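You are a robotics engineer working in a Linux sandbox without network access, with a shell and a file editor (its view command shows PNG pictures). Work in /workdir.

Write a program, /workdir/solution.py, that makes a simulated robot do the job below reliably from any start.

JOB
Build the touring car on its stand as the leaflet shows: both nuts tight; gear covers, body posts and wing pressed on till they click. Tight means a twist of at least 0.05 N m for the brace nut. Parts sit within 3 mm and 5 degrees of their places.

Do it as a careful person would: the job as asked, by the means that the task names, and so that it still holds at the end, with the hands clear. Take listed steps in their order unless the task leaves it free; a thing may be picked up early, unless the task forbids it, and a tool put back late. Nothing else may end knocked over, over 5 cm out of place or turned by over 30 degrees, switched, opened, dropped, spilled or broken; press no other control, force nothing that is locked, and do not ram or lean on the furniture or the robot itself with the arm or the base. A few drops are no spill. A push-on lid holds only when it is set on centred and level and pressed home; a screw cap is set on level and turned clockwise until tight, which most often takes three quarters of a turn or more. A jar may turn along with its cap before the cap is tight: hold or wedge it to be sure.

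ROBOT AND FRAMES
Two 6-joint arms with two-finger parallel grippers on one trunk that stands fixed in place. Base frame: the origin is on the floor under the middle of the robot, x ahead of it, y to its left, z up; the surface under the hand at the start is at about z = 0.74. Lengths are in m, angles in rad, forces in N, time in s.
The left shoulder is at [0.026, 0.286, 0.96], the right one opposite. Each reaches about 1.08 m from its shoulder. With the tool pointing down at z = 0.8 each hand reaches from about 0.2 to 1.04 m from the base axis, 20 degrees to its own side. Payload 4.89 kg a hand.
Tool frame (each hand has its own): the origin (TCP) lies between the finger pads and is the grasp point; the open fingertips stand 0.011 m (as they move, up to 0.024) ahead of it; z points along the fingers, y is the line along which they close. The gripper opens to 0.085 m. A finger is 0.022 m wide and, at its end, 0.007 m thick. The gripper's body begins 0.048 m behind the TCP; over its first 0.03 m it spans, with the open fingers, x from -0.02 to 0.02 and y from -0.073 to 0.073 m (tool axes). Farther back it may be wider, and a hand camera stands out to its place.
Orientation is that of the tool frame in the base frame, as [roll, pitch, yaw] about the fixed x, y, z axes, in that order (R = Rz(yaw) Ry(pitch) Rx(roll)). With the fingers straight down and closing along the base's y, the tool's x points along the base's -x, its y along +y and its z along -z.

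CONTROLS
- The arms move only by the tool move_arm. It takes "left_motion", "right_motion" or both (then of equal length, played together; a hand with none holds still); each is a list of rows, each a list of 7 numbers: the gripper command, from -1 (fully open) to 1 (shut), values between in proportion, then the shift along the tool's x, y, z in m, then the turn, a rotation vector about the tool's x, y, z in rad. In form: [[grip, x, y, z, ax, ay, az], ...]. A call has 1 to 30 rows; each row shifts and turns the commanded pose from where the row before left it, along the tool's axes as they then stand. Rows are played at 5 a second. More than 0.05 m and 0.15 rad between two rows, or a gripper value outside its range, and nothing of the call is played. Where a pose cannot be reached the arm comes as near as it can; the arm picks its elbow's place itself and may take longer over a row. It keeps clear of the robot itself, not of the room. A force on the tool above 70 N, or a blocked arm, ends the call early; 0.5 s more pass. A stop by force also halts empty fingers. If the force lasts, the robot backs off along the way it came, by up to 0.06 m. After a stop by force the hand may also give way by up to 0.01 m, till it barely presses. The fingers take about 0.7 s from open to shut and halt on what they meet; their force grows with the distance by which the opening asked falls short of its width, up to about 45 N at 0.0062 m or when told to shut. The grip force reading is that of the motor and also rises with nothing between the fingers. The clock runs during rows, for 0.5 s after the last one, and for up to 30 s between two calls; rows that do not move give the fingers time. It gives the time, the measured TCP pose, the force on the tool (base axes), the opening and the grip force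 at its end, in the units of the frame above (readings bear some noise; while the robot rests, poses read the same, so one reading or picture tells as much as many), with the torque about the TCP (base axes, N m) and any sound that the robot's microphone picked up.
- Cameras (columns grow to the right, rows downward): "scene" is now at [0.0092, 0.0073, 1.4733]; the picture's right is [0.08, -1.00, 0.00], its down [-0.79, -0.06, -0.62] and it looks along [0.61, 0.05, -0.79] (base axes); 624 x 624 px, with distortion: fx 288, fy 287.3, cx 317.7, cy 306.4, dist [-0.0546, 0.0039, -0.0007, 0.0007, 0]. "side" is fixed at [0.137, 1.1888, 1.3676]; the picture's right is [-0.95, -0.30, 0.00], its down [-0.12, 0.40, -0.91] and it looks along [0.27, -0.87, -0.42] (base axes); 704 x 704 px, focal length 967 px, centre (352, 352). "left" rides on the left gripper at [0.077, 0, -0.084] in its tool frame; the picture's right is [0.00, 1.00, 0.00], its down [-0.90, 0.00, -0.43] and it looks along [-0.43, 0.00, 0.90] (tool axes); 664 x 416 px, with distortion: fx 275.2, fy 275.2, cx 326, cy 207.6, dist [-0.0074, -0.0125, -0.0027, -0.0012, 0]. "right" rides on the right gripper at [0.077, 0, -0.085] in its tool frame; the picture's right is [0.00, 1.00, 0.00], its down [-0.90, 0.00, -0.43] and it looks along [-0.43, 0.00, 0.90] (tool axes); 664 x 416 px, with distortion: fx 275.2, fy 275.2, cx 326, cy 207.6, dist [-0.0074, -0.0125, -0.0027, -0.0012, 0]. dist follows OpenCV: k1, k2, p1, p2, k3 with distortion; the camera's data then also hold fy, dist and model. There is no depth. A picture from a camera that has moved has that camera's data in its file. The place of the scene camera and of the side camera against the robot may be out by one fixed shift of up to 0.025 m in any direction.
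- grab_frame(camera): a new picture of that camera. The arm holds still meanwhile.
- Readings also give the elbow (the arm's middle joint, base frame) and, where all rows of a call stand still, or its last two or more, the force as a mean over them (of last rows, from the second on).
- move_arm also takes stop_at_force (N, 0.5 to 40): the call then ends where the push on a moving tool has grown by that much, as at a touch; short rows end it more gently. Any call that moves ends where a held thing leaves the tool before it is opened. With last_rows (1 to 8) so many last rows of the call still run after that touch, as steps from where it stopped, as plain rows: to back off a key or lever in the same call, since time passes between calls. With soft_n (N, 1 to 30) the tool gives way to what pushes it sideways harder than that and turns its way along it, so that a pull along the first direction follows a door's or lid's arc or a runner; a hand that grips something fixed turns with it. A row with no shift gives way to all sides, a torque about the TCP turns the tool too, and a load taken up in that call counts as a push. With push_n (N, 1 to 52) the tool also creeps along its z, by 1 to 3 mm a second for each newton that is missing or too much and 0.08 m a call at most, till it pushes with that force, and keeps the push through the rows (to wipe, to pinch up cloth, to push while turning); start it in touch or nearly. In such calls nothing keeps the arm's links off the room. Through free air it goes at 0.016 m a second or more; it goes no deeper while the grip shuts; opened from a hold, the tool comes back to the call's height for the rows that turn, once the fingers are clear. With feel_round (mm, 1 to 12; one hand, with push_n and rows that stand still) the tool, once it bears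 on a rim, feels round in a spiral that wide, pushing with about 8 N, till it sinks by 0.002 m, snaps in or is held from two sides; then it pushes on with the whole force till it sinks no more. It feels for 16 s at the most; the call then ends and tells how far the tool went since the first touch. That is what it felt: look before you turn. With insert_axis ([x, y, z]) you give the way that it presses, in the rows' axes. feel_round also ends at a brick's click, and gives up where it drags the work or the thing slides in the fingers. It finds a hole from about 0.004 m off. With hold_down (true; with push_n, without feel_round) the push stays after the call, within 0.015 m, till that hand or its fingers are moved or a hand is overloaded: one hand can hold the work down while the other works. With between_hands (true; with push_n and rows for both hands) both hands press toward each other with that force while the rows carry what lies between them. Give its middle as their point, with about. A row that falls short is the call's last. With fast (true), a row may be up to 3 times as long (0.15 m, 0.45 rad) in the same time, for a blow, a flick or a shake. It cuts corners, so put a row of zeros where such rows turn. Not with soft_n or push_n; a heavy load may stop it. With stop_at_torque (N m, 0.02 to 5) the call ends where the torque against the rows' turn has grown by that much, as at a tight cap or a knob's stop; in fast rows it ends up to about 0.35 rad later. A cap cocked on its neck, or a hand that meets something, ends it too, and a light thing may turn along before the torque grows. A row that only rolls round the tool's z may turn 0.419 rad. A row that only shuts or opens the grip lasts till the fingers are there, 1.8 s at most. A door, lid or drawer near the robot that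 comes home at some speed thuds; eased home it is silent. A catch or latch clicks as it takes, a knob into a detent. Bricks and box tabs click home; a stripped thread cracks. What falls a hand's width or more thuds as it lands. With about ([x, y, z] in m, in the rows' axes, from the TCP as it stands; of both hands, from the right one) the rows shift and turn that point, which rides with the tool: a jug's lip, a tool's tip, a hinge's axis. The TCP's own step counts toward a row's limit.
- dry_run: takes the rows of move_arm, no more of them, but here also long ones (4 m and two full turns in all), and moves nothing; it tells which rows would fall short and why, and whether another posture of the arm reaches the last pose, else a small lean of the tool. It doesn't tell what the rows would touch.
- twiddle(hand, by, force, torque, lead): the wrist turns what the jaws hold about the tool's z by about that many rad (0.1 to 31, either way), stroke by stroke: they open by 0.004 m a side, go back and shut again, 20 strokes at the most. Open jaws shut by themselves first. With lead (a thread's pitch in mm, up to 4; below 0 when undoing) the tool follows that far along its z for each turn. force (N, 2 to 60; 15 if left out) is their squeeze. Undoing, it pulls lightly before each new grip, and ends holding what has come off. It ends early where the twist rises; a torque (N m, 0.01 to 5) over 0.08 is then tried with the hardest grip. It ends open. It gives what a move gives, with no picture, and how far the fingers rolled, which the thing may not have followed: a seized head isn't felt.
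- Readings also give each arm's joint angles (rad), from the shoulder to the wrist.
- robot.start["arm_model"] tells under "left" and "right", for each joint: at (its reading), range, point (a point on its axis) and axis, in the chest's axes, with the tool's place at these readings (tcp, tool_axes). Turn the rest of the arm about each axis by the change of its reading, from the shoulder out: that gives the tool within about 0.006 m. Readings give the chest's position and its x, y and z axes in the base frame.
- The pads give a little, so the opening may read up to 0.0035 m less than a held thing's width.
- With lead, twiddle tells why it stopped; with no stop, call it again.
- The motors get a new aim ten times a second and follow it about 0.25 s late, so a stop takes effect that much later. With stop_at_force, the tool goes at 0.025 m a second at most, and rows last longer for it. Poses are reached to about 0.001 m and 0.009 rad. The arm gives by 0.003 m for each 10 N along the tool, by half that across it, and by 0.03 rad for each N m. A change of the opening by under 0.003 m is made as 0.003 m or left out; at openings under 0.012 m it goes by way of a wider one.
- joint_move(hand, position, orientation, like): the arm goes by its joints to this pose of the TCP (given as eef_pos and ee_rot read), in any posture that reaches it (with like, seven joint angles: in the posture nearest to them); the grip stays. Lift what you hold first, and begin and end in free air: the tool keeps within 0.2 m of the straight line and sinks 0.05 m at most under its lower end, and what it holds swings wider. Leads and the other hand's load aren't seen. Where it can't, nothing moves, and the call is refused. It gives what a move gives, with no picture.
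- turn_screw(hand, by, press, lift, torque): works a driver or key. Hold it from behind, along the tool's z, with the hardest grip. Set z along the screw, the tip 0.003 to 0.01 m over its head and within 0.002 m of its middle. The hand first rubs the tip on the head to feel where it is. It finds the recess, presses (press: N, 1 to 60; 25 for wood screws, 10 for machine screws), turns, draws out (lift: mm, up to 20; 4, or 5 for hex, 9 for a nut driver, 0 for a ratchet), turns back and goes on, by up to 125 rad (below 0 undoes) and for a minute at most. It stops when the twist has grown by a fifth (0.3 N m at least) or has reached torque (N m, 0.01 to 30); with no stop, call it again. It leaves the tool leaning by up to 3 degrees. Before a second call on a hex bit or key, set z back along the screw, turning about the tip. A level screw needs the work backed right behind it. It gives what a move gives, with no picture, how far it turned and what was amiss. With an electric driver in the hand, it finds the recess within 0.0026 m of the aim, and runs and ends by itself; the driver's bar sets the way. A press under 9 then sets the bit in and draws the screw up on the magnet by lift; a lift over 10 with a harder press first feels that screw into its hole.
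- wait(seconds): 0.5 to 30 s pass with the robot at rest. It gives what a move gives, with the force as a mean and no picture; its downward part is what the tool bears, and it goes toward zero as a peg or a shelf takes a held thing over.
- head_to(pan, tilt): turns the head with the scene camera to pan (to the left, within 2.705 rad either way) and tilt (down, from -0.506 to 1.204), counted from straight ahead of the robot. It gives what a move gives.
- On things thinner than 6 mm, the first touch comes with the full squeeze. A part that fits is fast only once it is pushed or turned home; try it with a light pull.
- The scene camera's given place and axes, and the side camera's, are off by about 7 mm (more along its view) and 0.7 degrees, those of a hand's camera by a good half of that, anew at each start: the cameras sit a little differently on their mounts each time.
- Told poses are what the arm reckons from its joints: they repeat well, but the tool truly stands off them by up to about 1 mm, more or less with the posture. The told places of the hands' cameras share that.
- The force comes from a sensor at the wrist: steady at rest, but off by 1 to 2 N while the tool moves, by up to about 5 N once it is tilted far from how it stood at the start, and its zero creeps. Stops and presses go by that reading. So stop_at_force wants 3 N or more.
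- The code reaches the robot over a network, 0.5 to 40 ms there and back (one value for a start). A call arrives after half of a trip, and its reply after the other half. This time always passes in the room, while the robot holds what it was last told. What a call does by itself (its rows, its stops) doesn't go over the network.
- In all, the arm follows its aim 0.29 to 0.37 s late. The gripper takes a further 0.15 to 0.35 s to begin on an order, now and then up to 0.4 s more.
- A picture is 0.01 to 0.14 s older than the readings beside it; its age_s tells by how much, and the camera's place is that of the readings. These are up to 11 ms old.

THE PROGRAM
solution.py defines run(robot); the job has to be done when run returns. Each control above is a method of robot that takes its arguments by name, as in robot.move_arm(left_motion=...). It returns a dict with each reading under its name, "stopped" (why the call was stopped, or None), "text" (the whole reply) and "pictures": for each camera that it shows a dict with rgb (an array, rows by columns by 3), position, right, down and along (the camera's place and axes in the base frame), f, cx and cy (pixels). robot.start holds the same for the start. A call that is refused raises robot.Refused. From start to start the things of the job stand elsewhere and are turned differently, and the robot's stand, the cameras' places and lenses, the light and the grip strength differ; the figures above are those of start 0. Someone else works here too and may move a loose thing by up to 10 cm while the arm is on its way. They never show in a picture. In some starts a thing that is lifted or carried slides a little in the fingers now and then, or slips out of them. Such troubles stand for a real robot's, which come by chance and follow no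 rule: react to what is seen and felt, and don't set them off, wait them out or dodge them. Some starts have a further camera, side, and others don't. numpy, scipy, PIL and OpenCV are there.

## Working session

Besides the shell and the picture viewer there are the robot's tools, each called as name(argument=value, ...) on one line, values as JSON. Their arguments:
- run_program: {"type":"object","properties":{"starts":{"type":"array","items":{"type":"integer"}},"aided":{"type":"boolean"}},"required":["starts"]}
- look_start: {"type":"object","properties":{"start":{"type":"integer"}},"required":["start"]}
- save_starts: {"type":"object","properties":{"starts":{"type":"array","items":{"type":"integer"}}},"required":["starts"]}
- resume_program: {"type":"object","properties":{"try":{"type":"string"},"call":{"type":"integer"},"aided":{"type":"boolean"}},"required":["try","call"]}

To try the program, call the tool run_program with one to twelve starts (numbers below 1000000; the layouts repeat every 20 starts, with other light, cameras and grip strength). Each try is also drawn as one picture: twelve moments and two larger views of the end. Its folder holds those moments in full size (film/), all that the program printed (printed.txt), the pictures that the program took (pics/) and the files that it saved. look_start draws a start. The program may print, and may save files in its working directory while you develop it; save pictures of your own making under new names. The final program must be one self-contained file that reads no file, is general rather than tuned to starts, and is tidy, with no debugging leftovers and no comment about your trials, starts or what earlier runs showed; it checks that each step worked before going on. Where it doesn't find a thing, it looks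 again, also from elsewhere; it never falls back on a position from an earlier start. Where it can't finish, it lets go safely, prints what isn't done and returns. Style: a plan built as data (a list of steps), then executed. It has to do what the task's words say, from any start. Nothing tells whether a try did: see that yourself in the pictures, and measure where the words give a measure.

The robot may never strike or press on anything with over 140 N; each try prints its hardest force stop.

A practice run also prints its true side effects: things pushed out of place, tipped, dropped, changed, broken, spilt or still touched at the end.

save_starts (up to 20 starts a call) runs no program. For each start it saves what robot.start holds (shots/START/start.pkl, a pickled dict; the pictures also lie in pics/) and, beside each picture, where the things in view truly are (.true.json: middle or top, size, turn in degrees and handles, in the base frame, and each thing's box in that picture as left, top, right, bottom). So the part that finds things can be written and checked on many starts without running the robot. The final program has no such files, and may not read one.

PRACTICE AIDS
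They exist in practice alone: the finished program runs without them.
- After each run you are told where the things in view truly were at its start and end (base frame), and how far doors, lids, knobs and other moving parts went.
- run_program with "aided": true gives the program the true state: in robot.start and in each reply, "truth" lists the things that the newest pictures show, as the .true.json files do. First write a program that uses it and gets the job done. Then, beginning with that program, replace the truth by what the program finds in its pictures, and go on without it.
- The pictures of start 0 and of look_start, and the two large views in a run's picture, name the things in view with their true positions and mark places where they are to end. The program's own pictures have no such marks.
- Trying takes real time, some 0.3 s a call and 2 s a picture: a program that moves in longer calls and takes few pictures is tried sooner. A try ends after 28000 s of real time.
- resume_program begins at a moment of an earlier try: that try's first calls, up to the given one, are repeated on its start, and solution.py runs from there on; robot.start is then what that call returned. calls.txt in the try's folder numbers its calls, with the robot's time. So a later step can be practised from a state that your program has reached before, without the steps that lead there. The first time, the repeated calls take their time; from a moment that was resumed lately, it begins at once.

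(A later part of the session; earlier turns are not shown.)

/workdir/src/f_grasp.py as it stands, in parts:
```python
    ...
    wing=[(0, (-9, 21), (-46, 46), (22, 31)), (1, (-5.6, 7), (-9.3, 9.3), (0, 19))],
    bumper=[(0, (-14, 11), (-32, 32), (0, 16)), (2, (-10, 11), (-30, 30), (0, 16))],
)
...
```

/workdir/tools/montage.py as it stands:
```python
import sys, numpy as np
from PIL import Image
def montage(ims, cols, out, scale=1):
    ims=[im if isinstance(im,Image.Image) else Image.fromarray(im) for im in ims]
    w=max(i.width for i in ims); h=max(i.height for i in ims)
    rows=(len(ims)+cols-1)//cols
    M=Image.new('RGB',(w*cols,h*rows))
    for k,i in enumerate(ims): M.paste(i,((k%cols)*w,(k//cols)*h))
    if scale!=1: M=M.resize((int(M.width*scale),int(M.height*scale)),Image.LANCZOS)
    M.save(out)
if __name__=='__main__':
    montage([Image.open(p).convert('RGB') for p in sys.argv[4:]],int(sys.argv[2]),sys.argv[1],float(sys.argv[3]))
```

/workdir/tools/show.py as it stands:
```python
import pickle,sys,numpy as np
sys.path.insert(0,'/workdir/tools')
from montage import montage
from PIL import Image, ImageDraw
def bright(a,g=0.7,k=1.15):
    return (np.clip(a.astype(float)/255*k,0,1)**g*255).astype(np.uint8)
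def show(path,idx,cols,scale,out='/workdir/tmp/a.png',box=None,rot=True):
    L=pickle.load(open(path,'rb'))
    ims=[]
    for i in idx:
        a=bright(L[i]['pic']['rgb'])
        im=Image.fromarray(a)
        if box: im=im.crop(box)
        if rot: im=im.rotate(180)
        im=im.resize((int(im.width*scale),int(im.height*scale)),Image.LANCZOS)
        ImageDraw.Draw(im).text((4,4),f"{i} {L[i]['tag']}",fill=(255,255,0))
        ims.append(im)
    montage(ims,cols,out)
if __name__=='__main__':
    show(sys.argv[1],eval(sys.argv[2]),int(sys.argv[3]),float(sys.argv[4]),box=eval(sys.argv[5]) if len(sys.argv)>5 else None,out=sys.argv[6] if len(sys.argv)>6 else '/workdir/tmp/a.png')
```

```bash
cd /workdir && cat src/h_build.py src/x_debug.py src/z_plan.py; cat tools/build.py; tail -5 solution.py
```

```text
# ---------------------------------------------------------------------------
# Building
# ---------------------------------------------------------------------------

ATTEMPTS = 12
SEARCH_WIDTHS = (3, 4, 5)
SUNK = 2.2  # a part that is felt to be less high than this over its seat has gone in
NUT_TORQUE = 0.1  # N m
NUT_TURN = 25  # a nut can't be tight before it has turned this far
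PRESS_FORCE = 45


@dataclass(eq=False)
class Seat:
    """Where a part belongs in the car's frame. It begins to engage at the entry height over that place, and
    rests proud of it until it is screwed or pressed home. push is the force with which it may feel for its way
    and sunk how high it then is at most, once it is in. dodge is a level offset at which the part has to come
    down to the entry height."""
    name: str
    at: tuple
    entry: float
    proud: float = 0
    push: float = 8
    sunk: float = SUNK
    screwed: bool = False
    dodge: tuple = (0, 0)

    def __post_init__(self):
        self.kind = KINDS[self.name]
        self.poses = equivalents(self.kind, pose_of(self.at))
        over = (self.entry + 3) * Z
        self.way = [over] + [over + (*self.dodge, rise) for rise in (0, 25)] * any(self.dodge)


@dataclass(eq=False)
class Step:
    """The seats that one step of the leaflet fills. Parts that click home are then pressed with both hands at
    once, so that the chassis doesn't tip: each spot is a place on its centre line (x, z) and the slope there."""
    title: str
    seats: list
    spots: tuple = ()


class Builder(Scout):
    """Takes the parts and fits them to the car."""

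    def __init__(self, robot):
        super().__init__(robot)
        self.filled, self.clicks = {}, 0

    def refit_car(self, views):
        """Follows the chassis, which lies loose on its stand."""
        bench, hand = self.bench, views[0].hand
        others = bench.things()[2:] + hand.held(hand.pose)
        car, agreement = fit(CHASSIS, bench.car, views, (3, 3, 1, 0.005, 0.005, 0.02), others, reaches=(7, 5, 3, 2, 1.5, 1.5))
        note('    car', offset(bench.car, car)[:3], offset(bench.car, car)[3:] / DEG, agreement.mean(), len(agreement))  #dbg
        if agreement.sum() > 40:
            bench.car = car

    def refit_load(self, view):
        """Measures how far along the pads the part sits."""
        load, tool = view.hand.load, view.hand.pose
        shape, taken = load.part.kind.shape, tool @ load.taken
        pose, agreement = fit(shape, taken, [view], (0.5, 0.1, 0.02, 1e-3, 1e-3, 1e-3), self.bench.things(), tool[:3, :3])
        note('    load', slid(load.part.kind, tool, taken, pose), agreement.mean(), len(agreement))  #dbg
        keep('load ' + load.part.kind.name, [view], [(shape, pose), (shape, taken), (CHASSIS, self.bench.car)])  #dbg
        load.pose = inverse(tool) @ pose

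    def confirm(self, view, part, expected, fussy):
        """The pose of a part after a last look from just above it."""
        kind, things = part.kind, self.bench.things(but=part)
        likeness = Likeness(kind.shape, kind.key, [view], things, moved(expected, kind.shape.middle))
        fits = [fit(kind.shape, start, [view], (2, 2, 0.01, 1e-4, 1e-4, 0.05), things, reaches=(6, 4, 3, 2, 1.5))
                for start in (expected, likeness.climb(expected, (8, 4, 2), (0, 1, 5))[1])]
        pose, agreement = max(fits, key=lambda pair: likeness(pair[0]) + pair[1].mean() + 0.15 * (pair is fits[0]))
        note('    before grasp', [(moved(p, kind.shape.middle) - moved(expected, kind.shape.middle), misfit(kind, p, expected)[1] / DEG, w.mean(), likeness(p)) for p, w in fits])  #dbg
        keep('grasp ' + kind.name, [view], [(kind.shape, pose), (kind.shape, expected)])  #dbg
        if likeness(pose) + 2 * agreement.mean() < (1.0 if fussy else 0.6) or misfit(kind, pose, expected)[0] > 3:
            raise Trouble(f'the {kind.name} is no longer where it was')
        return pose

    def take(self, part, move, fussy):
        """Grasps the part and lifts it."""
        hand, grasp, name = move.hand, move.grasp, part.kind.name
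        self.travel(hand, backed(move.pose @ grasp.tool), move.opening)
        pose = self.confirm(hand.look(), part, move.pose, fussy)
        tool = pose @ grasp.tool
        hand.settle(backed(tool))
        stopped = hand.creep(hand.corrected(tool), 5, step=4)
        if stopped and np.linalg.norm(hand.pose[:3, 3] - tool[:3, 3]) > 2.5:
            raise Trouble(f'the fingers met something at the {name}', tool)
        hand.settle(tool)
        error = offset(hand.pose, tool)
        hand.grip(grasp.width - 8)
        note('    gripped', hand.opening, 'of', grasp.width, 'off', error[:3], error[3:] / DEG, hand.force)  #dbg
        if not hand.asked + 1.5 < hand.opening < grasp.width + 2:
            hand.grip(move.opening)
            raise Trouble(f'the fingers did not close well on the {name}', tool)
        taken = nudged(np.eye(4), error * [1, 0, 1, 0, 1, 0]) @ inverse(grasp.tool)
        hand.load, part.pose = Load(part, grasp, taken, taken), None
        for way in [move.pull] * bool(move.pull.any()) + [12 * Z]:
            hand.creep(shifted(hand.aim, way), 12, step=4)
        self.rise(hand)
        self.refit_load(hand.look())

    def let_go(self, hand, opening):
        """Opens the fingers and draws them back; gives the pose in which the part was left."""
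        pose, hand.load = hand.pose @ hand.load.pose, None
        hand.grip(opening)
        hand.creep(backed(hand.aim), 8, still=1)
        return pose

    def lay_down(self, hand, target, opening):
        part = hand.load.part
        self.travel(hand, shifted(target, 15 * Z) @ inverse(hand.load.pose))
        self.refit_load(hand.look())
        tool = target @ inverse(hand.load.pose)
        if hand.creep(shifted(tool, 5 * Z), 6, step=3) or hand.creep(shifted(hand.corrected(tool), -1.5 * Z), 3, step=1):
            hand.follow([shifted(hand.aim, 0.7 * Z)])
        pose = self.let_go(hand, opening)
        note('    laid', where(self.bench, part.kind, pose))  #dbg
        part.pose = shifted(pose, (self.bench.level(pose[:3, 3]) - lowest([(part.kind.shape, pose)])) * Z)

    def insert(self, hand, seat, target):
        """Lowers the held part into its seat, and feels round for the way in where it meets the rim."""
        bench, load = self.bench, hand.load

        def tool(way):
            return bench.car @ shifted(target, way) @ inverse(load.pose)

        def height():
            return (inverse(bench.car) @ hand.pose @ load.pose)[2, 3] - seat.at[2] - seat.proud

        self.travel(hand, tool(seat.way[-1] + 2 * Z))
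        for way in seat.way[-2::-1]:
            hand.creep(tool(way), 5, step=3)
        for reach in SEARCH_WIDTHS:
            view = hand.look()
            self.refit_car([view])
            self.refit_load(view)
            hand.settle(tool(seat.way[0]))
            top = hand.aim
            hand.creep(shifted(hand.corrected(tool(seat.proud * Z)), -3 * Z), 3, step=1.5)
            note('    down', height(), 'off', offset(tool(np.zeros(3)), hand.pose)[3:] / DEG, (inverse(bench.car) @ hand.pose @ load.pose)[:2, 3] - seat.at[:2], hand.force)  #dbg
            if height() < 0.8:
                return
            hand.feel(reach, seat.push)
            note('    felt', height(), 'off', offset(tool(np.zeros(3)), hand.pose)[3:] / DEG, (inverse(bench.car) @ hand.pose @ load.pose)[:2, 3] - seat.at[:2])  #dbg
            if height() < (seat.sunk if reach < SEARCH_WIDTHS[-1] else max(seat.sunk, SUNK)):
                return
            hand.creep(shifted(hand.aim, (top[2, 3] - hand.aim[2, 3] + 1) * Z), 10, step=3, still=1)
        raise Trouble(f'the {seat.name} does not go into its seat', tool(np.zeros(3)))

    def screw(self, hand, seat):
        """Turns the nut down its stud, centring the fingers on it anew for each series of strokes.
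        Tells whether it got tight."""
        opening, turned, hand.load = hand.load.grasp.width + 8, 0, None
        for _ in range(7):
            hand.grip(opening)
            self.refit_car([hand.look()])
            height = 5.5 + seat.proud * max(0, 1 - turned / 40) + tip_reach(opening)
            upright = swing(hand.aim[:3, 2], -self.bench.car[:3, 2]) @ hand.aim[:3, :3]
            goal = pose_of(moved(self.bench.car, seat.at) + height * Z, upright)
            note('    centre', goal[:3, 3] - hand.pose[:3, 3])  #dbg
            hand.settle(goal)
            rolled, tight = hand.twiddle(31, NUT_TORQUE)
            turned += rolled
            note('    twiddle', rolled, tight, hand.text.split('strokes')[-1].split())  #dbg
            if tight and turned > NUT_TURN:
                break
        hand.grip(opening)
        hand.creep(backed(hand.aim), 8, still=1)
        return tight and turned > NUT_TURN

    def inspect(self, hand, part, seated, views):
        """Measures a part that should have the seated pose in the car's frame, by these views and two more.
        Gives its true pose in that frame, or None if it doesn't show."""
        kind, bench = part.kind, self.bench
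        views = views + self.close_views(kind.shape, bench.car @ seated, bench.things(but=part), hand)
        self.refit_car(views)
        due, things = bench.car @ seated, bench.things(but=part)
        likeness = Likeness(kind.shape, kind.key, views, things, moved(due, kind.shape.middle))
        starts = [due] + sweep(kind.shape, [shifted(due, 3 * Z)], grid((5, 1), (5, 1), (5, 1)), views, things, 2)
        fits = [fit(kind.shape, start, views, (2, 2, 2, 0.04, 0.04, 0.04), things) for start in starts]
        pose, agreement = max(fits, key=lambda pair: likeness(pair[0]) + 2 * pair[1].mean() + 0.15 * (pair is fits[0]))
        note('    seated', [(moved(inverse(bench.car) @ p, kind.shape.middle) - moved(seated, kind.shape.middle), misfit(kind, p, due)[1] / DEG, w.mean(), likeness(p)) for p, w in fits])  #dbg
        keep('seat ' + kind.name, views, [(kind.shape, pose), (kind.shape, due), (CHASSIS, bench.car)])  #dbg
        return inverse(bench.car) @ pose if likeness(pose) + 2 * agreement.mean() > 0.75 else None

    def check_seat(self, hand, part, seat, seated):
        """Looks whether the part has stayed in its seat."""
        pose = self.inspect(hand, part, seated, [hand.look()])
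        distance, angle = (math.inf, 0) if pose is None else misfit(part.kind, pose, seated)
        if distance > (5 if seat.screwed else 1.7 if seat.proud else 2.4) or angle > 4 * DEG + 1.5 / part.kind.shape.radius:
            self.loosen(part, pose, seat)
            raise Trouble(f'the {seat.name} is not in its seat')

    def loosen(self, part, pose, seat):
        """Counts the part as lying loose near the seat, at that pose in the car's frame if it is known."""
        part.pose, part.fitted = None if pose is None else self.bench.car @ pose, False
        part.last_seen = moved(self.bench.car, seat.at)

    def recover(self, hand):
        """Frees the hand after a failure: what it holds goes onto a free place."""
        if hand.load:
            load, bench = hand.load, self.bench
            kind, things = load.part.kind, bench.obstacles()
            hand.creep(shifted(hand.aim, 20 * Z), 10, step=3)
            places, top = free_places(bench, kind, things), (hand.pose @ load.pose)[2, :3]
            for up in sorted(kind.ups, key=lambda up: kind.apart(up, top)):
                for _, target, opening in restings(bench, things, places, hand, kind, load.grasp, up):
                    return self.lay_down(hand, target, opening)
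            raise Lost(f'there is no place to lay the {kind.name} down')
        self.rise(hand)

    def next_part(self, seat):
        """A loose part that lies where the seated one is to be, or else the nearest that fits the seat."""
        bench, place = self.bench, moved(self.bench.car, seat.at)
        seated, chassis = [(seat.kind.shape, bench.car @ seat.poses[0])], [(CHASSIS, bench.car)]
        loose = [part for part in bench.parts if not part.fitted]
        for part in loose:
            if part.pose is not None and part.kind is not seat.kind:
                if gap(part.kind.shape, part.pose, seated, 20) < gap(part.kind.shape, part.pose, chassis, 23) - 3:
                    return part
        spots = {part: part.last_seen if part.pose is None else part.pose[:3, 3] for part in loose if part.kind is seat.kind}
        return min(spots, key=lambda part: math.inf if spots[part] is None else np.linalg.norm(spots[part] - place))

    def fill(self, seat, fussy):
        """Makes one move toward filling the seat."""
        part = self.next_part(seat)
        self.locate(part)
        planner, fits = Planner(self.bench, self.hands, part), part.kind is seat.kind
        move = fits and planner.to_seat(seat, fussy) or planner.aside() or fits and planner.to_seat(seat, False)
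        if not move:
            raise Trouble(f'the fingers can not get at the {part.kind.name}')
        note('  move', describe(move))  #dbg
        hand = move.hand
        self.take(part, move, fussy)
        if move.aside:
            return self.lay_down(hand, move.target, move.release)
        self.insert(hand, seat, move.target)
        seated = shifted(move.target, seat.proud * Z)
        self.loosen(part, seated, seat)
        if not seat.screwed:
            self.let_go(hand, move.release)
            self.check_seat(hand, part, seat, seated)
        elif not self.screw(hand, seat):
            self.check_seat(hand, part, seat, seated)
            raise Lost('the nut does not get tight')
        part.pose, part.fitted, self.filled[seat] = move.target, True, part

    def push_together(self, aims):
        rows = {f'{hand.side}_motion': hand.rows([aim] * 3) for hand, aim in zip(self.hands, aims)}
        reply = self.hands[0].robot.move_arm(**rows)
        for hand in self.hands:
            hand.read(reply)
            hand.aim = hand.pose if reply['stopped'] else hand.aim
        self.clicks += reply['text'].count('snap')
        note('    press', [(hand.pose[:3, 3], hand.force) for hand in self.hands], heard(reply))  #dbg

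    def press(self, step):
        """Presses the step's parts home, ever harder till each has clicked."""
        bench, tools = self.bench, {}
        for hand, (x, z, slope) in zip(self.hands, sorted(step.spots, key=lambda spot: -spot[0] * bench.car[1, 0])):
            facing = DOWN @ turn(Z, math.pi * (x > 0))
            tools[hand] = bench.car @ pose_of((x, 0, z), turn(Y, -slope * DEG) @ facing) @ pose_of(-tip_reach(0) * Z)
        for number, hand in enumerate(sorted(self.hands, key=lambda hand: hand.sign * hand.aim[1, 3])):
            self.travel(hand, shifted(tools[hand], 8 * Z), 0, alone=number == 0)
        idle = [hand.force for hand in self.hands]
        for hand in self.hands:
            hand.creep(shifted(hand.aim, -12 * Z), 3, step=1.5)
            note('    touch', hand.side, hand.pose[:3, 3] - tools[hand][:3, 3], hand.force)  #dbg
        rest = [hand.aim for hand in self.hands]
        for _ in range(14):
            pushes = [hand.force - zero for hand, zero in zip(self.hands, idle)]
            if self.clicks < len(step.seats) and max(push[2] for push in pushes) < PRESS_FORCE:
                self.push_together([shifted(hand.aim, push * [0.15, 0.15, 0] - 2.5 * Z) for hand, push in zip(self.hands, pushes)])
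        self.push_together(rest)
        self.push_together([shifted(aim, 25 * Z) for aim in rest])
        for hand in self.hands:
            self.park(hand)
        if self.clicks < len(step.seats):
            self.check_home(step)

    def check_home(self, step):
        """Looks which of the step's parts stands proud, if any; its seat then counts as empty again."""
        poses = {seat: self.inspect(None, self.filled[seat], self.filled[seat].pose, []) for seat in step.seats}
        heights = {seat: math.inf if pose is None else pose[2, 3] - seat.at[2] for seat, pose in poses.items()}
        seat = max(heights, key=heights.get)
        if heights[seat] > 1:
            self.loosen(self.filled.pop(seat), poses[seat], seat)
            raise Trouble(f'the {seat.name} has not clicked home')

    def carry_out(self, step):
        """Does a step of the plan; after a failure it frees the hands and tries again."""
        tries, failed, self.clicks = collections.Counter(), False, 0
        while (seat := next((seat for seat in step.seats if seat not in self.filled), None)) or step.spots:
            tries[seat] += 1
            if tries[seat] > ATTEMPTS:
                raise Lost('it has failed too often')
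            try:
                for hand in self.hands if failed else ():
                    self.recover(hand)
                failed = False
                if not seat:
                    return self.press(step)
                note(seat.name, seat.at)  #dbg
                self.fill(seat, fussy=tries[seat] <= 4)
            except Lost:
                raise
            except Trouble as trouble:
                print(f'Trying again: {trouble}.')
                self.bench.mishaps += [trouble.tool] * (trouble.tool is not None)
                failed = True

    def leave(self):
        """Lays down what is still held and takes the hands clear."""
        for hand in self.hands if self.bench else ():
            self.recover(hand)
            self.park(hand)
import pickle, time, copy
STATE = dict(clock=0, calls=0, log=[], file=None, builder=None, truth={})
def fmt(v):
    if isinstance(v, (float, np.floating)): return f'{v:.2f}' if abs(v) < 10 else f'{v:.1f}'
    if isinstance(v, np.ndarray): return '[' + ' '.join(f'{x:.1f}' for x in v.ravel()) + ']'
    if isinstance(v, (list, tuple)): return '(' + ' '.join(fmt(x) for x in v) + ')'
    return str(v)
def note(*a):
    if STATE['file']: print(f"{STATE['calls']:4d} {STATE['clock']:5.0f}", *map(fmt, a), file=STATE['file'], flush=True)
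def heard(reply): return [l for l in reply['text'].split('\n') if 'heard' in l or 'stopped' in l]
def where(bench, kind, pose):
    p = inverse(bench.mat) @ pose
    return moved(p, kind.shape.middle), round(angle_between(p[:3, 2], Z) / DEG), round(heading(p) / DEG)
def slid(kind, tool, a, b):
    a, b = inverse(tool) @ a, inverse(tool) @ b
    return moved(b, kind.shape.middle) - moved(a, kind.shape.middle), rotvec(b @ inverse(a))[1] / DEG
def describe(m):
    g = m.grasp.tool; tip = g[:3, 3] + g[:3, 2] * tip_reach(m.grasp.width)
    return (f"{m.hand.side} {'aside' if m.aside else 'seat'} c{m.grasp.cost:.1f} w{m.grasp.width:.0f}+{m.opening - m.grasp.width:.0f}/{m.release - m.grasp.width:.0f}"
            f" tip{fmt(tip)} lean {lean(m.pose @ g) / DEG:.0f}/{lean(m.target @ g) / DEG:.0f} pull {np.linalg.norm(m.pull):.0f}")
def shape_name(shape):
    return 'CHASSIS' if shape is CHASSIS else 'FIXTURES' if shape is FIXTURES else [n for n, s in SHAPES.items() if s is shape][0]
def keep(tag, views, items):
    b = STATE['builder']
    if b is None: return
    if len(STATE['log']) % 10 == 9: store(False)
    STATE['log'].append(dict(tag=tag, call=STATE['calls'], views=[v.info for v in views], items=[(shape_name(s), p) for s, p in items],
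        car=b.bench.car, mat=b.bench.mat, parts=[(p.kind.name, p.pose, p.fitted) for p in b.bench.parts],
        hands={h.side: dict(mount=h.mount, told_mount=h.told_mount, mat_colour=h.mat_colour, pose=h.pose, asked=h.asked) for h in b.hands}))
def store(say=True):
    pickle.dump(dict(log=STATE['log'], truth=STATE['truth'], start={k: v for k, v in STATE['start'].items()}), open('log.pkl', 'wb'))
    if say: note('cpu', time.process_time(), 'real', time.time() - STATE['t0'])
def watch(robot, builder):
    STATE.update(file=open('notes.txt', 'w'), builder=builder, start=robot.start, t0=time.time())
    class Spy:
        start, Refused = robot.start, robot.Refused
        def __getattr__(self, name):
            def call(**k):
                r = getattr(robot, name)(**k); STATE['calls'] += 1; STATE['clock'] = r.get('clock', STATE['clock'])
                if name == 'grab_frame' and 'truth' in r: STATE['truth'][STATE['calls']] = r['truth']
                return r
            return call
    for h in builder.hands: h.robot = Spy()
    old = View.__init__
    def init(self, picture, hand):
        old(self, picture, hand)
        self.info = dict(call=STATE['calls'], side=hand.side, opening=hand.opening, picture={k: v for k, v in picture.items() if k != 'rgb'})
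    View.__init__ = init
    import builtins
    def tee(*a, **k):
        builtins.print(*a, **k)
        if 'file' not in k: note('!!', *a)
    globals()['print'] = tee
def last_look(builder):
    try:
        c = builder.bench.car[:3, 3] + 50 * Z; h = builder.hands[0]
        keep('end', builder.look_from(h, [builder.outlook(h, c, b, s, 250) for b, s in ((0, 45), (0, 0), (-60, 45))]), builder.bench.things())
        builder.park(h)
    except Exception as e:
        note('last look failed', repr(e))
    finally:
        store()
# ---------------------------------------------------------------------------
# The leaflet
# ---------------------------------------------------------------------------

PLAN = [
    Step('battery', [Seat('battery', (14, -35, 22), entry=6)]),
    Step('battery brace', [Seat('brace', (14, -35, 41), entry=12)]),
    Step('brace nuts', [Seat('nut', (x, -35, 45), entry=8, proud=4.5, push=5, screwed=True) for x in (-32, 60)]),
    Step('speed control', [Seat('control', (-16.5, 33, 22), entry=6)]),
    Step('steering servo', [Seat('servo', (-55.3, 33, 22), entry=6)]),
    Step('receiver', [Seat('receiver', (-56, -35, 22), entry=6)]),
    Step('motor', [Seat('motor', (30, 27.1, 41.6), entry=14)]),
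    Step('axles', [Seat('axle', (x, 0, 41.6), entry=18) for x in (-100, 100)]),
    Step('drive shaft', [Seat('shaft', (0, 0, 41.5), entry=15)]),
    Step('gear covers', [Seat('cover', (x, 0, 46.75), entry=5, proud=2, sunk=-1.1) for x in (-100, 100)],
         spots=((-100, 59.25, 0), (100, 59.25, 0))),
    Step('top deck', [Seat('deck', (0, 0, 61.5), entry=13, push=4, sunk=3)]),
    Step('body posts', [Seat('post', (x, 0, 64.5), entry=10, proud=2, push=5) for x in (-131, 131)],
         spots=((-131, 96.5, 0), (131, 96.5, 0))),
    Step('wing', [Seat('wing', (152, 0, 51), entry=11, proud=2, push=5)], spots=((-95, 64.5, 0), (155, 80.7, 10))),
    Step('bumper', [Seat('bumper', (-151.5, 0, 22), entry=18, push=5, dodge=(-6, 0))]),
]


def run(robot):
    builder, to_do = Builder(robot), list(PLAN)
    watch(robot, builder)  #dbg
    try:
        builder.take_stock()
        while to_do:
            builder.carry_out(to_do[0])
            to_do.pop(0)
        print('The car is built.')
    except (Trouble, robot.Refused) as trouble:
        print(f'Stopped: {trouble}. Not done: {", ".join(step.title for step in to_do)}.')
    finally:  #dbg
        store()  #dbg
    try:
        builder.leave()
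    except (Trouble, robot.Refused) as trouble:
        print(f'The hands could not be taken clear: {trouble}.')
    last_look(builder)  #dbg
import sys,re
final=len(sys.argv)>1
names=['a_geom','b_shapes','c_kinds','d_hand','c_view','e_find','f_grasp','g_scout','h_build']+([] if final else ['x_debug'])+['z_plan']
text='\n\n\n'.join(open(f'/workdir/src/{n}.py').read().strip('\n') for n in names)+'\n'
if final: text=''.join(l for l in text.splitlines(True) if '#dbg' not in l)
open('/workdir/solution.py','w').write(text)
compile(text,'solution.py','exec'); print(len(text.splitlines()),'lines')
            builder.lay_down(hand, start, 37)
        except Trouble as e:
            note('trouble', e)
            for h in builder.hands: h.__dict__.pop('grip', None); builder.recover(h)
    builder.leave(); store()
```

run_program(starts=[7,8], aided=true)

```text
start 7: the program ran to its end; ended at 391 s after 191 calls; force stops 0; side effects: none; picture: runs/017_start7/film.png
truly, at the start (base frame, m): drive battery middle [0.635, 0.182, 0.757], turned -90.0 degrees; battery brace middle [0.615, 0.078, 0.754], turned -56.0 degrees; receiver middle [0.751, -0.134, 0.756], turned -4.0 degrees; steering servo middle [0.635, -0.099, 0.764], turned -90.0 degrees; speed control middle [0.615, -0.051, 0.758], turned -177.0 degrees; drive motor middle [0.615, -0.175, 0.762], turned -78.0 degrees; wheel axle middle [0.832, 0.133, 0.778], turned -90.0 degrees; wheel axle middle [0.832, -0.351, 0.778], turned -90.0 degrees; drive shaft middle [0.634, -0.376, 0.769], turned -90.0 degrees; top deck middle [0.702, -0.108, 0.762], turned -90.0 degrees; foam bumper middle [0.699, 0.124, 0.756], turned 0.0 degrees; brace nut middle [0.786, 0.232, 0.754], turned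 -22.0 degrees; brace nut middle [0.691, -0.441, 0.754], turned 10.0 degrees; gear cover middle [0.85, 0.253, 0.755], turned 51.0 degrees; gear cover middle [0.786, -0.476, 0.754], turned 127.0 degrees; body post middle [0.736, 0.247, 0.754], turned -132.0 degrees
truly, at the end (base frame, m): drive battery middle [0.635, 0.182, 0.757], turned -90.0 degrees; battery brace middle [0.615, 0.078, 0.754], turned -56.0 degrees; receiver middle [0.751, -0.134, 0.756], turned -4.0 degrees; steering servo middle [0.635, -0.099, 0.764], turned -90.0 degrees; speed control middle [0.615, -0.051, 0.758], turned -177.0 degrees; drive motor middle [0.616, -0.174, 0.762], turned -78.0 degrees; wheel axle middle [0.832, 0.133, 0.778], turned -90.0 degrees; wheel axle middle [0.832, -0.351, 0.778], turned -90.0 degrees; drive shaft middle [0.634, -0.376, 0.769], turned -90.0 degrees; top deck middle [0.702, -0.108, 0.762], turned -90.0 degrees; foam bumper middle [0.701, 0.126, 0.756], turned -7.0 degrees; brace nut middle [0.786, 0.232, 0.754], turned -22.0 degrees; brace nut middle [0.691, -0.441, 0.754], turned 10.0 degrees; gear cover middle [0.85, 0.253, 0.755], turned 51.0 degrees; gear cover middle [0.786, -0.476, 0.754], turned 127.0 degrees; body post middle [0.737, 0.248, 0.754], turned -132.0 degrees

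start 8: the program ran to its end; ended at 386 s after 189 calls; force stops 0; side effects: none; picture: runs/017_start8/film.png
truly, at the start (base frame, m): drive battery middle [0.523, 0.293, 0.757], turned 0.0 degrees; battery brace middle [0.509, 0.255, 0.754], turned -179.0 degrees; receiver middle [0.652, 0.121, 0.756], turned -28.0 degrees; steering servo middle [0.538, 0.0, 0.764], turned -143.0 degrees; speed control middle [0.648, 0.191, 0.758], turned 88.0 degrees; drive motor middle [0.534, -0.091, 0.765], turned -90.0 degrees; wheel axle middle [0.732, 0.283, 0.778], turned -90.0 degrees; wheel axle middle [0.732, -0.201, 0.778], turned -90.0 degrees; drive shaft middle [0.534, -0.226, 0.769], turned -90.0 degrees; top deck middle [0.602, 0.042, 0.762], turned -90.0 degrees; foam bumper middle [0.6, 0.274, 0.756], turned 0.0 degrees; brace nut middle [0.518, 0.405, 0.754], turned -108.0 degrees; brace nut middle [0.683, -0.356, 0.746], turned -36.0 degrees; gear cover middle [0.578, 0.382, 0.755], turned -71.0 degrees; gear cover middle [0.649, -0.29, 0.755], turned 135.0 degrees; body post middle [0.826, 0.378, 0.754], turned 50.0 degrees
truly, at the end (base frame, m): drive battery middle [0.523, 0.293, 0.757], turned 0.0 degrees; battery brace middle [0.509, 0.255, 0.754], turned -180.0 degrees; receiver middle [0.652, 0.121, 0.756], turned -29.0 degrees; steering servo middle [0.538, 0.0, 0.764], turned -143.0 degrees; speed control middle [0.648, 0.191, 0.758], turned 88.0 degrees; drive motor middle [0.534, -0.091, 0.765], turned -90.0 degrees; wheel axle middle [0.732, 0.283, 0.778], turned -90.0 degrees; wheel axle middle [0.732, -0.201, 0.778], turned -90.0 degrees; drive shaft middle [0.534, -0.226, 0.769], turned -90.0 degrees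; top deck middle [0.602, 0.042, 0.762], turned -90.0 degrees; foam bumper middle [0.599, 0.279, 0.756], turned -9.0 degrees; brace nut middle [0.518, 0.405, 0.754], turned -108.0 degrees; brace nut middle [0.683, -0.356, 0.746], turned -36.0 degrees; gear cover middle [0.578, 0.382, 0.755], turned -71.0 degrees; gear cover middle [0.649, -0.29, 0.755], turned 135.0 degrees; body post middle [0.826, 0.377, 0.754], turned 50.0 degrees
```

```bash
cd /workdir && for s in 7 8; do echo == $s; grep -E "VARIANT|truth|gripped|no way|trouble|load|laid" runs/017_start$s/notes.txt; done
```

```text
== 7
  59   145 no way 30 0
  66   157 no way 30 0
  71   166 VARIANT 20 30 9 8
  80   184     gripped 19.6 of 25 off [-0.2 -0.1 0.7] [-0.2 -0.0 -0.0] [-0.6 0.0 -0.7]
  83   186     load ([0.4 0.0 0.0] -0.00) 0.18 154
  84   186    truth [0.7 1.0 -0.0] 0 -1.00 19.6
  88   194    truth [1.1 1.2 -0.3] 0 -1.06 19.6
  94   206     load ([0.7 0.0 0.0] -0.00) 0.19 154
  99   215     laid ([-231.9 -133.1 9.3] 0 90)
 107   229 VARIANT 20 30 9 25
 114   246     gripped 16.1 of 25 off [-0.3 0.8 -0.1] [-0.2 -0.1 0.0] [-1.0 -0.0 1.4]
 117   249     load ([0.1 0.0 0.0] -0.00) 0.09 151
 118   249    truth [0.9 1.7 -0.4] 3 -1.91 16.1
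 122   256    truth [1.1 1.3 -1.9] 3 -2.91 16.1
 128   268     load ([0.0 0.0 0.0] -0.00) 0.11 152
 133   277     laid ([-231.7 -132.7 9.7] 0 89)
 139   289 no way 29 0
 145   302 no way 29 0
 150   311 VARIANT 24 15 12 25
 159   327     gripped 16.1 of 25 off [0.1 -0.1 -0.4] [-0.1 0.2 0.0] [-1.0 0.4 -0.9]
 162   330     load ([0.4 0.0 0.0] -0.00) 0.13 152
 163   330    truth [0.8 0.9 -0.2] 1 -1.91 16.1
 167   337    truth [0.6 0.9 0.9] 1 -2.91 16.1
 173   350     load ([0.3 -0.0 0.0] -0.00) 0.13 152
 178   359     laid ([-233.2 -131.9 8.0] 0 86)
 186   372 no way 18 45
 190   383 no way 0 0
== 8
  60   146 no way 30 0
  65   155 no way 30 0
  72   166 VARIANT 20 30 9 8
  80   184     gripped 19.2 of 25 off [-0.1 0.3 -0.2] [0.0 -0.0 -0.0] [1.4 -0.1 2.9]
  83   186     load ([0.4 -0.0 0.0] -0.00) 0.15 157
  84   186    truth [0.7 1.2 -1.1] 1 -1.71 19.2
  88   194    truth [0.3 1.3 -0.9] 1 -1.71 19.2
  94   206     load ([0.2 -0.0 0.0] -0.00) 0.15 155
  99   214     laid ([-232.8 -136.4 10.4] 0 90)
 107   228 VARIANT 20 30 9 25
 114   244     gripped 16.0 of 25 off [-0.1 0.2 -0.3] [0.1 0.0 0.3] [1.6 -0.7 2.4]
 117   247     load ([0.3 -0.0 0.0] -0.00) 0.15 154
 118   247    truth [0.7 1.6 -0.9] 2 -2.16 16.0
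 122   254    truth [0.4 0.8 -0.5] 2 -2.13 16.0
 128   266     load ([0.4 0.0 0.0] -0.00) 0.13 154
 133   275     laid ([-233.6 -137.1 10.8] 0 88)
 141   288 no way 29 0
 145   299 no way 29 0
 149   306 VARIANT 24 15 12 25
 157   325     gripped 16.0 of 25 off [0.0 0.5 -0.5] [-0.3 0.2 0.1] [0.6 -0.1 0.4]
 160   328     load ([0.6 0.0 0.0] -0.00) 0.09 155
 161   328    truth [0.8 1.6 -0.1] 0 -3.14 16.0
 165   335    truth [1.2 1.5 -0.2] 0 -3.11 16.0
 171   347     load ([-0.0 -0.0 0.0] 0.00) 0.12 154
 176   356     laid ([-235.2 -137.1 9.4] 0 85)
 184   369 no way 18 45
 188   380 no way 0 0
```

```bash
cd /workdir && for d in runs/013_start4 runs/016_*; do if grep -q -i "^ *[0-9]* *[0-9]* *bumper\|== bumper\|step bumper" $d/notes.txt; then echo == $d; fi; done; grep -n -i bumper runs/013_start4/notes.txt | head; tail -22 runs/013_start4/notes.txt | cut -c1-220; cat tmp/t12.py; cat tools/dev.py
```

```text
16:  54   105   found bumper 0.74 ([-233.1 -133.3 9.2] 0 90) 0
362:1036  2034 fit the bumper at (-151.5, 0, 22)
363:1044  2049   located bumper 0.72 ([-232.5 -132.8 9.2] 0 90) (0.77 0.01)
1016  1997     seated [-0.7 0.4 0.3] 1.23 0.65 0.95
1016  1997 press the wing home
1023  2015     touch left True [-1.4 -0.9 1.4] [0.0 0.3 1.4]
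1024  2017     touch right True [0.2 0.1 2.9] [1.7 0.8 1.1]
1025  2018     press (([-1.3 -0.9 1.3] [-0.5 0.4 4.7]) ([0.3 0.2 2.8] [0.7 0.2 4.5])) ()
1026  2020     press (([-1.3 -0.9 1.0] [-1.8 1.2 11.0]) ([0.4 0.6 2.4] [-0.7 0.2 10.6])) ()
1027  2021     press (([-1.3 -0.9 0.9] [-2.9 1.7 15.6]) ([0.3 0.8 2.0] [0.8 -1.5 14.6])) ()
1028  2022     press (([-1.4 -0.9 0.7] [-1.4 -1.0 19.1]) ([0.3 0.7 1.2] [-2.4 -0.7 19.0])) (heard: snap)
1036  2034 fit the bumper at (-151.5, 0, 22)
1044  2049   located bumper 0.72 ([-232.5 -132.8 9.2] 0 90) (0.77 0.01)
1044  2049   move left seat c4.6 w25+12/8 tip[-1.5 30.0 7.0] lean 0/0 pull 0
1049  2063     before grasp [-0.5 0.4 0.0] 0.24 0.55 0.91
1057  2073     gripped 18.9 of 25 off [-0.1 -0.4 0.7] [-0.3 -0.2 0.3] [0.0 -0.3 1.3]
1060  2076     load ((([1.4 -0.0 0.1] 0.03) 32.2 0.20 0.69) (([0.7 0.0 23.8] -1.56) 39.5 0.22 0.88))
1066  2087     car [0.6 -0.9 -0.3] [0.0 -0.1 0.4] 0.34 578
1066  2087     load ((([-0.3 -0.0 -0.0] -0.17) 29.1 0.16 0.86) (([2.6 -0.1 -1.5] 7.34) 28.8 0.14 0.87))
1070  2095     peck (0 0) height -3.18 off [-0.4 -0.0] [0.3 -0.1 1.2]
1073  2098     car [-0.4 0.2 0.4] [-0.1 -0.0 -0.3] 0.32 630
1073  2098     seated [-0.5 -0.5 0.1] 0.50 0.47 0.90
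1073  2098 !! The car is built.
1073  2098 cpu 114.2 real 3522.3
1075  2104 cpu 114.2 real 3529.1
import sys; sys.path.insert(0,'/workdir/tools')
from dev import *
loadsrc(*ALL)
M=pickle.load(open('data/mounts.pkl','rb')); verbose=len(sys.argv)>2
for k in eval(sys.argv[1]):
    D=pickle.load(open(f'data/s{k}.pkl','rb'))
    class R: start=D['start']
    B=Builder(R); hands=B.hands; B.bench=bench=Bench(M[k]['leftcar']); bench.mat=pose_of(D['C'],turn(Z,-90*DEG))
    for part,(n,p,sc) in zip(bench.parts,pickle.load(open(f'data/found{k}.pkl','rb'))):
        assert n==part.kind.name; part.pose=p
        if (k,n)==(13,'nut') and moved(inverse(bench.mat),p[:3,3])[0]<0: part.pose=KINDS[n].resting(-Z,0,np.r_[p[:2,3],740])
        if (k,n)==(12,'cover') and p[2,2]<0: part.pose=p@pose_of((0,0,12.5),turn(X,np.pi))
    line=f'{k}:'; T=time.time()
    for seat in [s for st in PLAN for s in st.seats]:
        for n in range(6):
            t=time.time(); part=B.next_part(seat); fits=part.kind is seat.kind
            P=Planner(bench,hands,part); m=fits and P.to_seat(seat,n<4) or P.aside() or fits and P.to_seat(seat,False)
            if not m: line+=f'\n    {seat.name} {part.kind.name} FAIL'; part.pose=pose_of(seat.at); part.fitted=True; break
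            txt=f"\n    {part.kind.name} {describe(m)} {time.time()-t:.1f}s"+(f" drop {lowest([(part.kind.shape,m.target)])-748:.1f}" if m.aside else '')
            if verbose: line+=txt
            elif seat.name=='post' and m.grasp.cost<9 and n<2 and time.time()-t<4: pass
            elif m.aside or m.grasp.cost>5 or m.pull.any() or time.time()-t>4 or (lean(m.target@m.grasp.tool)>0.1): line+=txt
            part.pose=m.target
            if not m.aside: part.fitted=True; break
    print(line,f'{time.time()-T:.0f}s',flush=True)
import sys,pickle,time
sys.path.insert(0,'/workdir/tools')
import numpy as np
from PIL import Image, ImageDraw
from montage import montage
from show import bright
np.set_printoptions(precision=2,suppress=True,linewidth=170)
G={}
def loadsrc(*names):
    global G
    G=sys._getframe(1).f_globals
    for n in names: exec(compile(open(f'/workdir/src/{n}.py').read(),n,'exec'),G)
def overlay(view,items,scale=3,box=None,rot=True,col=(0,255,255),text=None):
    g=G
    im=Image.fromarray(bright(np.where(view.clear[...,None],view.rgb,view.rgb//2+np.array([40,0,0],np.uint8)))); im=im.resize((int(im.width*scale),int(im.height*scale)),Image.BICUBIC); d=ImageDraw.Draw(im); allp=[]
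    for shape,pose in items:
        local=g['inverse'](view.pose)@pose
        idx=shape.edges_seen(g['inverse'](local)[:3,3]); px=view.project(g['moved'](local,shape.traces[idx])); allp.append(px)
        for u,v in (px+0.5)*scale: d.point([u,v],fill=col) if scale<2.5 else d.rectangle([u-0.7,v-0.7,u+0.2,v+0.2],fill=col)
    if isinstance(box,(int,float)):
        p=allp[0]; c=(p.min(0)+p.max(0))/2; box=(c[0]-box,c[1]-box*.8,c[0]+box,c[1]+box*.8)
    if box is not None: im=im.crop([int(b*scale) for b in box])
    im=im.rotate(180) if rot else im
    if text: ImageDraw.Draw(im).text((3,3),text,fill=(255,255,0))
    return im
NAMES={'battery brace':'brace','body post':'post','brace nut':'nut','drive battery':'battery','drive motor':'motor','drive shaft':'shaft','foam bumper':'bumper','gear cover':'cover','receiver':'receiver','speed control':'control','steering servo':'servo','top deck':'deck','wheel axle':'axle'}
def load(k,mounts=None):
    D=pickle.load(open(f'/workdir/data/s{k}.pkl','rb'))
    class R: start=D['start']
    hands={s:G['Hand'](R,s) for s in('left','right')}
    for s,h in hands.items():
        h.calibrated=False
        if mounts is not None: h.mount=mounts[k][s]; h.calibrated=True
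    V=[]
    for r in D['log']:
        v=G['View'](r['pic'],hands[r['cam']]); v.tag=r['tag']; V.append(v)
    car=G['pose_of'](D['C'],G['turn'](G['Z'],-np.pi/2))
    if mounts is not None:
      for h in hands.values():
        g=np.array([(x,y,0) for x in range(-345,345,8) for y in range(-240,90,8)],float); c=[]
        for v in V:
            if v.hand is h: px=v.pixels(G['moved'](car,g)); px=np.rint(px[v.shows(px)]).astype(int); c.append(v.rgb[px[:,1],px[:,0]])
        c=np.vstack(c).astype(float); c=c[c[:,1]>np.percentile(c[:,1],40)]; t=np.median(c/c[:,1:2],axis=0)
        h.mat_colour=(t*np.percentile(c[:,1],30)).astype(np.float32)
    return D,hands,V
def plane_offsets(shape,obs,reach=1.5,least=60,thr=0.0):
    g=G; n=len(shape.planes); ys=[];ws=[]
    import scipy.sparse as sp
    I=[];J=[];V=[];k=0
    for pose,v,others in obs:
        idx=g['edges_in_view'](shape,pose,v,others)
        if not len(idx): continue
        A,w,s=g['edge_rows'](shape,pose,v,idx,reach)
        ok=shape.owner[idx]>=0; A,w,s,idx=A[ok],w[ok],s[ok],idx[ok]
        M=np.stack([shape.normals_a[idx],shape.normals_b[idx],shape.tangents[idx]],1)
        c=np.einsum('ni,nij->nj',A[:,:3],np.linalg.inv(M))[:,:2]
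        for q in range(2): I.append(k+np.arange(len(idx))); J.append(shape.plane_ids[idx,q]); V.append(c[:,q])
        k+=len(idx); ys.append(w); ws.append(s*s/(s*s+100))
    A=sp.csr_matrix((np.concatenate(V),(np.concatenate(I),np.concatenate(J))),shape=(k,n)); y=np.concatenate(ys); w0=np.concatenate(ws)
    fp=list(shape.first_plane)+[n]; B=[];lab=[]
    for si in range(len(shape.solids)):
        N=shape.planes[fp[si]:fp[si+1],:3]
        if len(N)>16:
            ax=[a for a in range(3) if len(np.unique(shape.solids[si].corners[:,a].round(3)))<7][0]
            side=np.abs(N[:,ax])<0.99
            cols=[(f'c{"xyz"[a]}',N[:,a]*side) for a in range(3) if a!=ax]+[('dia',side*0.5),('lo',-1.0*(N[:,ax]<-.99)),('hi',1.0*(N[:,ax]>.99))]
        else:
            cols=[]
            for q,nn in enumerate(N):
                a=np.abs(nn).argmax(); e=np.zeros(len(N))
                if abs(nn[a])>.999: e[q]=np.sign(nn[a]); cols.append((f'{"xyz"[a]}={-shape.planes[fp[si]+q,3]*np.sign(nn[a]):.1f}',e))
                else: e[q]=1; cols.append((f'n{nn.round(1).tolist()}'.replace(' ',''),e))
            cols.sort(key=lambda c:c[0])
        for l,e in cols:
            b=np.zeros(n); b[fp[si]:fp[si+1]]=e; B.append(b); lab.append((si,l))
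    A=A@sp.csr_matrix(np.array(B).T); x=np.zeros(A.shape[1])
    for it in range(6):
        w=w0/(1+((y-A@x)/0.7)**2)**2; H=(A.T@sp.diags(w)@A).toarray(); x=np.linalg.solve(H+20*np.eye(len(x)),A.T@(w*y))
    for si,s in enumerate(shape.solids):
        t=' '.join(f'{l}:{x[q]:+.1f}' for q,(sj,l) in enumerate(lab) if sj==si and H[q,q]>least and abs(x[q])>=thr)
        if t: print(si,s.colour[:3],s.corners.mean(0).round().astype(int).tolist(),t)
ALL=('a_geom','b_shapes','c_kinds','d_hand','c_view','e_find','f_grasp','g_scout','h_build','x_debug','z_plan')
class Run:
    """A logged try: entries with their views."""
    def __init__(s,name):
        import glob
        s.dir=glob.glob(f'/workdir/runs/{name}')[0]; D=pickle.load(open(s.dir+'/log.pkl','rb')); s.log=D['log']; s.start=D['start']; s.truth=D.get('truth',{})
        files=sorted((f for f in glob.glob(s.dir+'/pics/*.png') if not f.split('/')[-1].startswith('000')),key=lambda f:int(f.split('/')[-1].split('_')[0]))
        calls=[int(l.split()[0]) for l in open(s.dir+'/calls.txt') if 'grab_frame' in l]; assert len(calls)==len(files),(len(calls),len(files)); s.files=dict(zip(calls,files))
    def shape(s,n): return G[n] if n in('CHASSIS','FIXTURES') else G['SHAPES'][n]
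    def hands(s,e):
        out={}
        for side,h in e['hands'].items():
            H=G['Hand'](s,side); H.mount,H.mat_colour,H.pose,H.asked=h['mount'],h['mat_colour'],h['pose'],h['asked']; H.aim=H.pose; H.calibrated=True; out[side]=H
        return out
    def views(s,e):
        hands=s.hands(e); V=[]
        for v in e['views']:
            h=hands[v['side']]; h.opening=v['opening']
            V.append(G['View'](dict(v['picture'],rgb=np.array(Image.open(s.files[v['call']]).convert('RGB'))),h))
        return V
    def items(s,e): return [(s.shape(n),p) for n,p in e['items']]
    def bench(s,e):
        b=G['Bench'](e['car']); b.mat=e['mat']
        for part,(n,p,f) in zip(b.parts,e['parts']): part.pose,part.fitted=p,f
        return b
    def find(s,tag,lo=0,hi=1e9): return [e for e in s.log if e['tag'].startswith(tag) and lo<=e['call']<=hi]
```

```bash
cd /workdir && sed -i 's/bumper=\[(0, (-14, 11), (-32, 32), (0, 16))/bumper=[(0, (-14, 11), (-25, 25), (0, 16))/' src/f_grasp.py && grep -n "bumper=" src/f_grasp.py && OMP_NUM_THREADS=1 python tmp/t12.py "[3,7,8,12]" v 2>&1 | grep -E "^[0-9]+:|bumper"
```

```text
20:    bumper=[(0, (-14, 11), (-25, 25), (0, 16)), (2, (-10, 11), (-30, 30), (0, 16))],
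3:
    bumper left aside c3.6 w25+12/10 tip[-1.5 -22.0 4.0] lean 7/0 pull 0 0.8s drop 0.0
    bumper left aside c3.6 w25+12/10 tip[-1.5 -22.0 4.0] lean 0/0 pull 0 0.7s drop 0.0
    bumper left aside c3.6 w25+12/10 tip[-1.5 -22.0 4.0] lean 0/0 pull 0 0.7s drop 0.0
    bumper left aside c3.6 w25+12/10 tip[-1.5 -22.0 4.0] lean 0/0 pull 0 0.7s drop 0.0
    bumper left aside c3.6 w25+12/10 tip[-1.5 -22.0 4.0] lean 0/0 pull 0 4.2s drop 0.0
    bumper left aside c3.6 w25+12/10 tip[-1.5 -22.0 4.0] lean 0/0 pull 0 3.3s drop 0.0 39s
7:
    bumper left aside c3.6 w25+12/10 tip[-1.5 -22.0 4.0] lean 0/0 pull 0 0.5s drop 0.0
    bumper right aside c3.6 w25+12/10 tip[-1.5 -22.0 4.0] lean 0/0 pull 0 0.4s drop 0.0
    bumper right aside c3.6 w25+12/10 tip[-1.5 -22.0 4.0] lean 0/0 pull 0 0.4s drop 0.0
    bumper right aside c3.6 w25+12/10 tip[-1.5 -22.0 4.0] lean 0/0 pull 0 0.4s drop 0.0
    bumper right aside c3.6 w25+12/10 tip[-1.5 -22.0 4.0] lean 0/0 pull 0 2.8s drop 0.0
    bumper right aside c3.6 w25+12/10 tip[-1.5 -22.0 4.0] lean 0/0 pull 0 3.9s drop 0.0 25s
8:
    bumper left aside c3.6 w25+12/10 tip[-1.5 -22.0 4.0] lean 0/0 pull 0 0.4s drop 0.0
    bumper left aside c3.6 w25+12/10 tip[-1.5 -22.0 4.0] lean 0/0 pull 0 0.4s drop 0.0
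    bumper left aside c3.6 w25+12/10 tip[-1.5 -22.0 4.0] lean 0/0 pull 0 0.4s drop 0.0
    bumper left aside c3.6 w25+12/10 tip[-1.5 -22.0 4.0] lean 0/0 pull 0 0.4s drop 0.0
    bumper left aside c3.6 w25+12/10 tip[-1.5 -22.0 4.0] lean 0/0 pull 0 2.8s drop 0.0
    bumper left aside c3.6 w25+12/10 tip[-1.5 -22.0 4.0] lean 0/0 pull 0 2.8s drop 0.0 19s
12:
    bumper left aside c3.9 w25+7/10 tip[-1.5 -22.6 7.3] lean 15/15 pull 0 0.1s drop 0.0
    bumper left aside c3.6 w25+12/10 tip[-1.5 -22.0 4.0] lean 0/0 pull 0 0.5s drop 0.0
    bumper left aside c3.6 w25+12/10 tip[-1.5 -22.0 4.0] lean 0/0 pull 0 0.5s drop 0.0
    bumper left aside c3.6 w25+12/10 tip[-1.5 -22.0 4.0] lean 0/0 pull 0 0.5s drop 0.0
    bumper left aside c3.6 w25+12/10 tip[-1.5 -22.0 4.0] lean 0/0 pull 0 0.5s drop 0.0
    bumper left aside c3.6 w25+12/10 tip[-1.5 -22.0 4.0] lean 0/0 pull 0 3.4s drop 0.0
    bumper left aside c3.6 w25+12/10 tip[-1.5 -22.0 4.0] lean 0/0 pull 0 3.3s drop 0.0 24s
```

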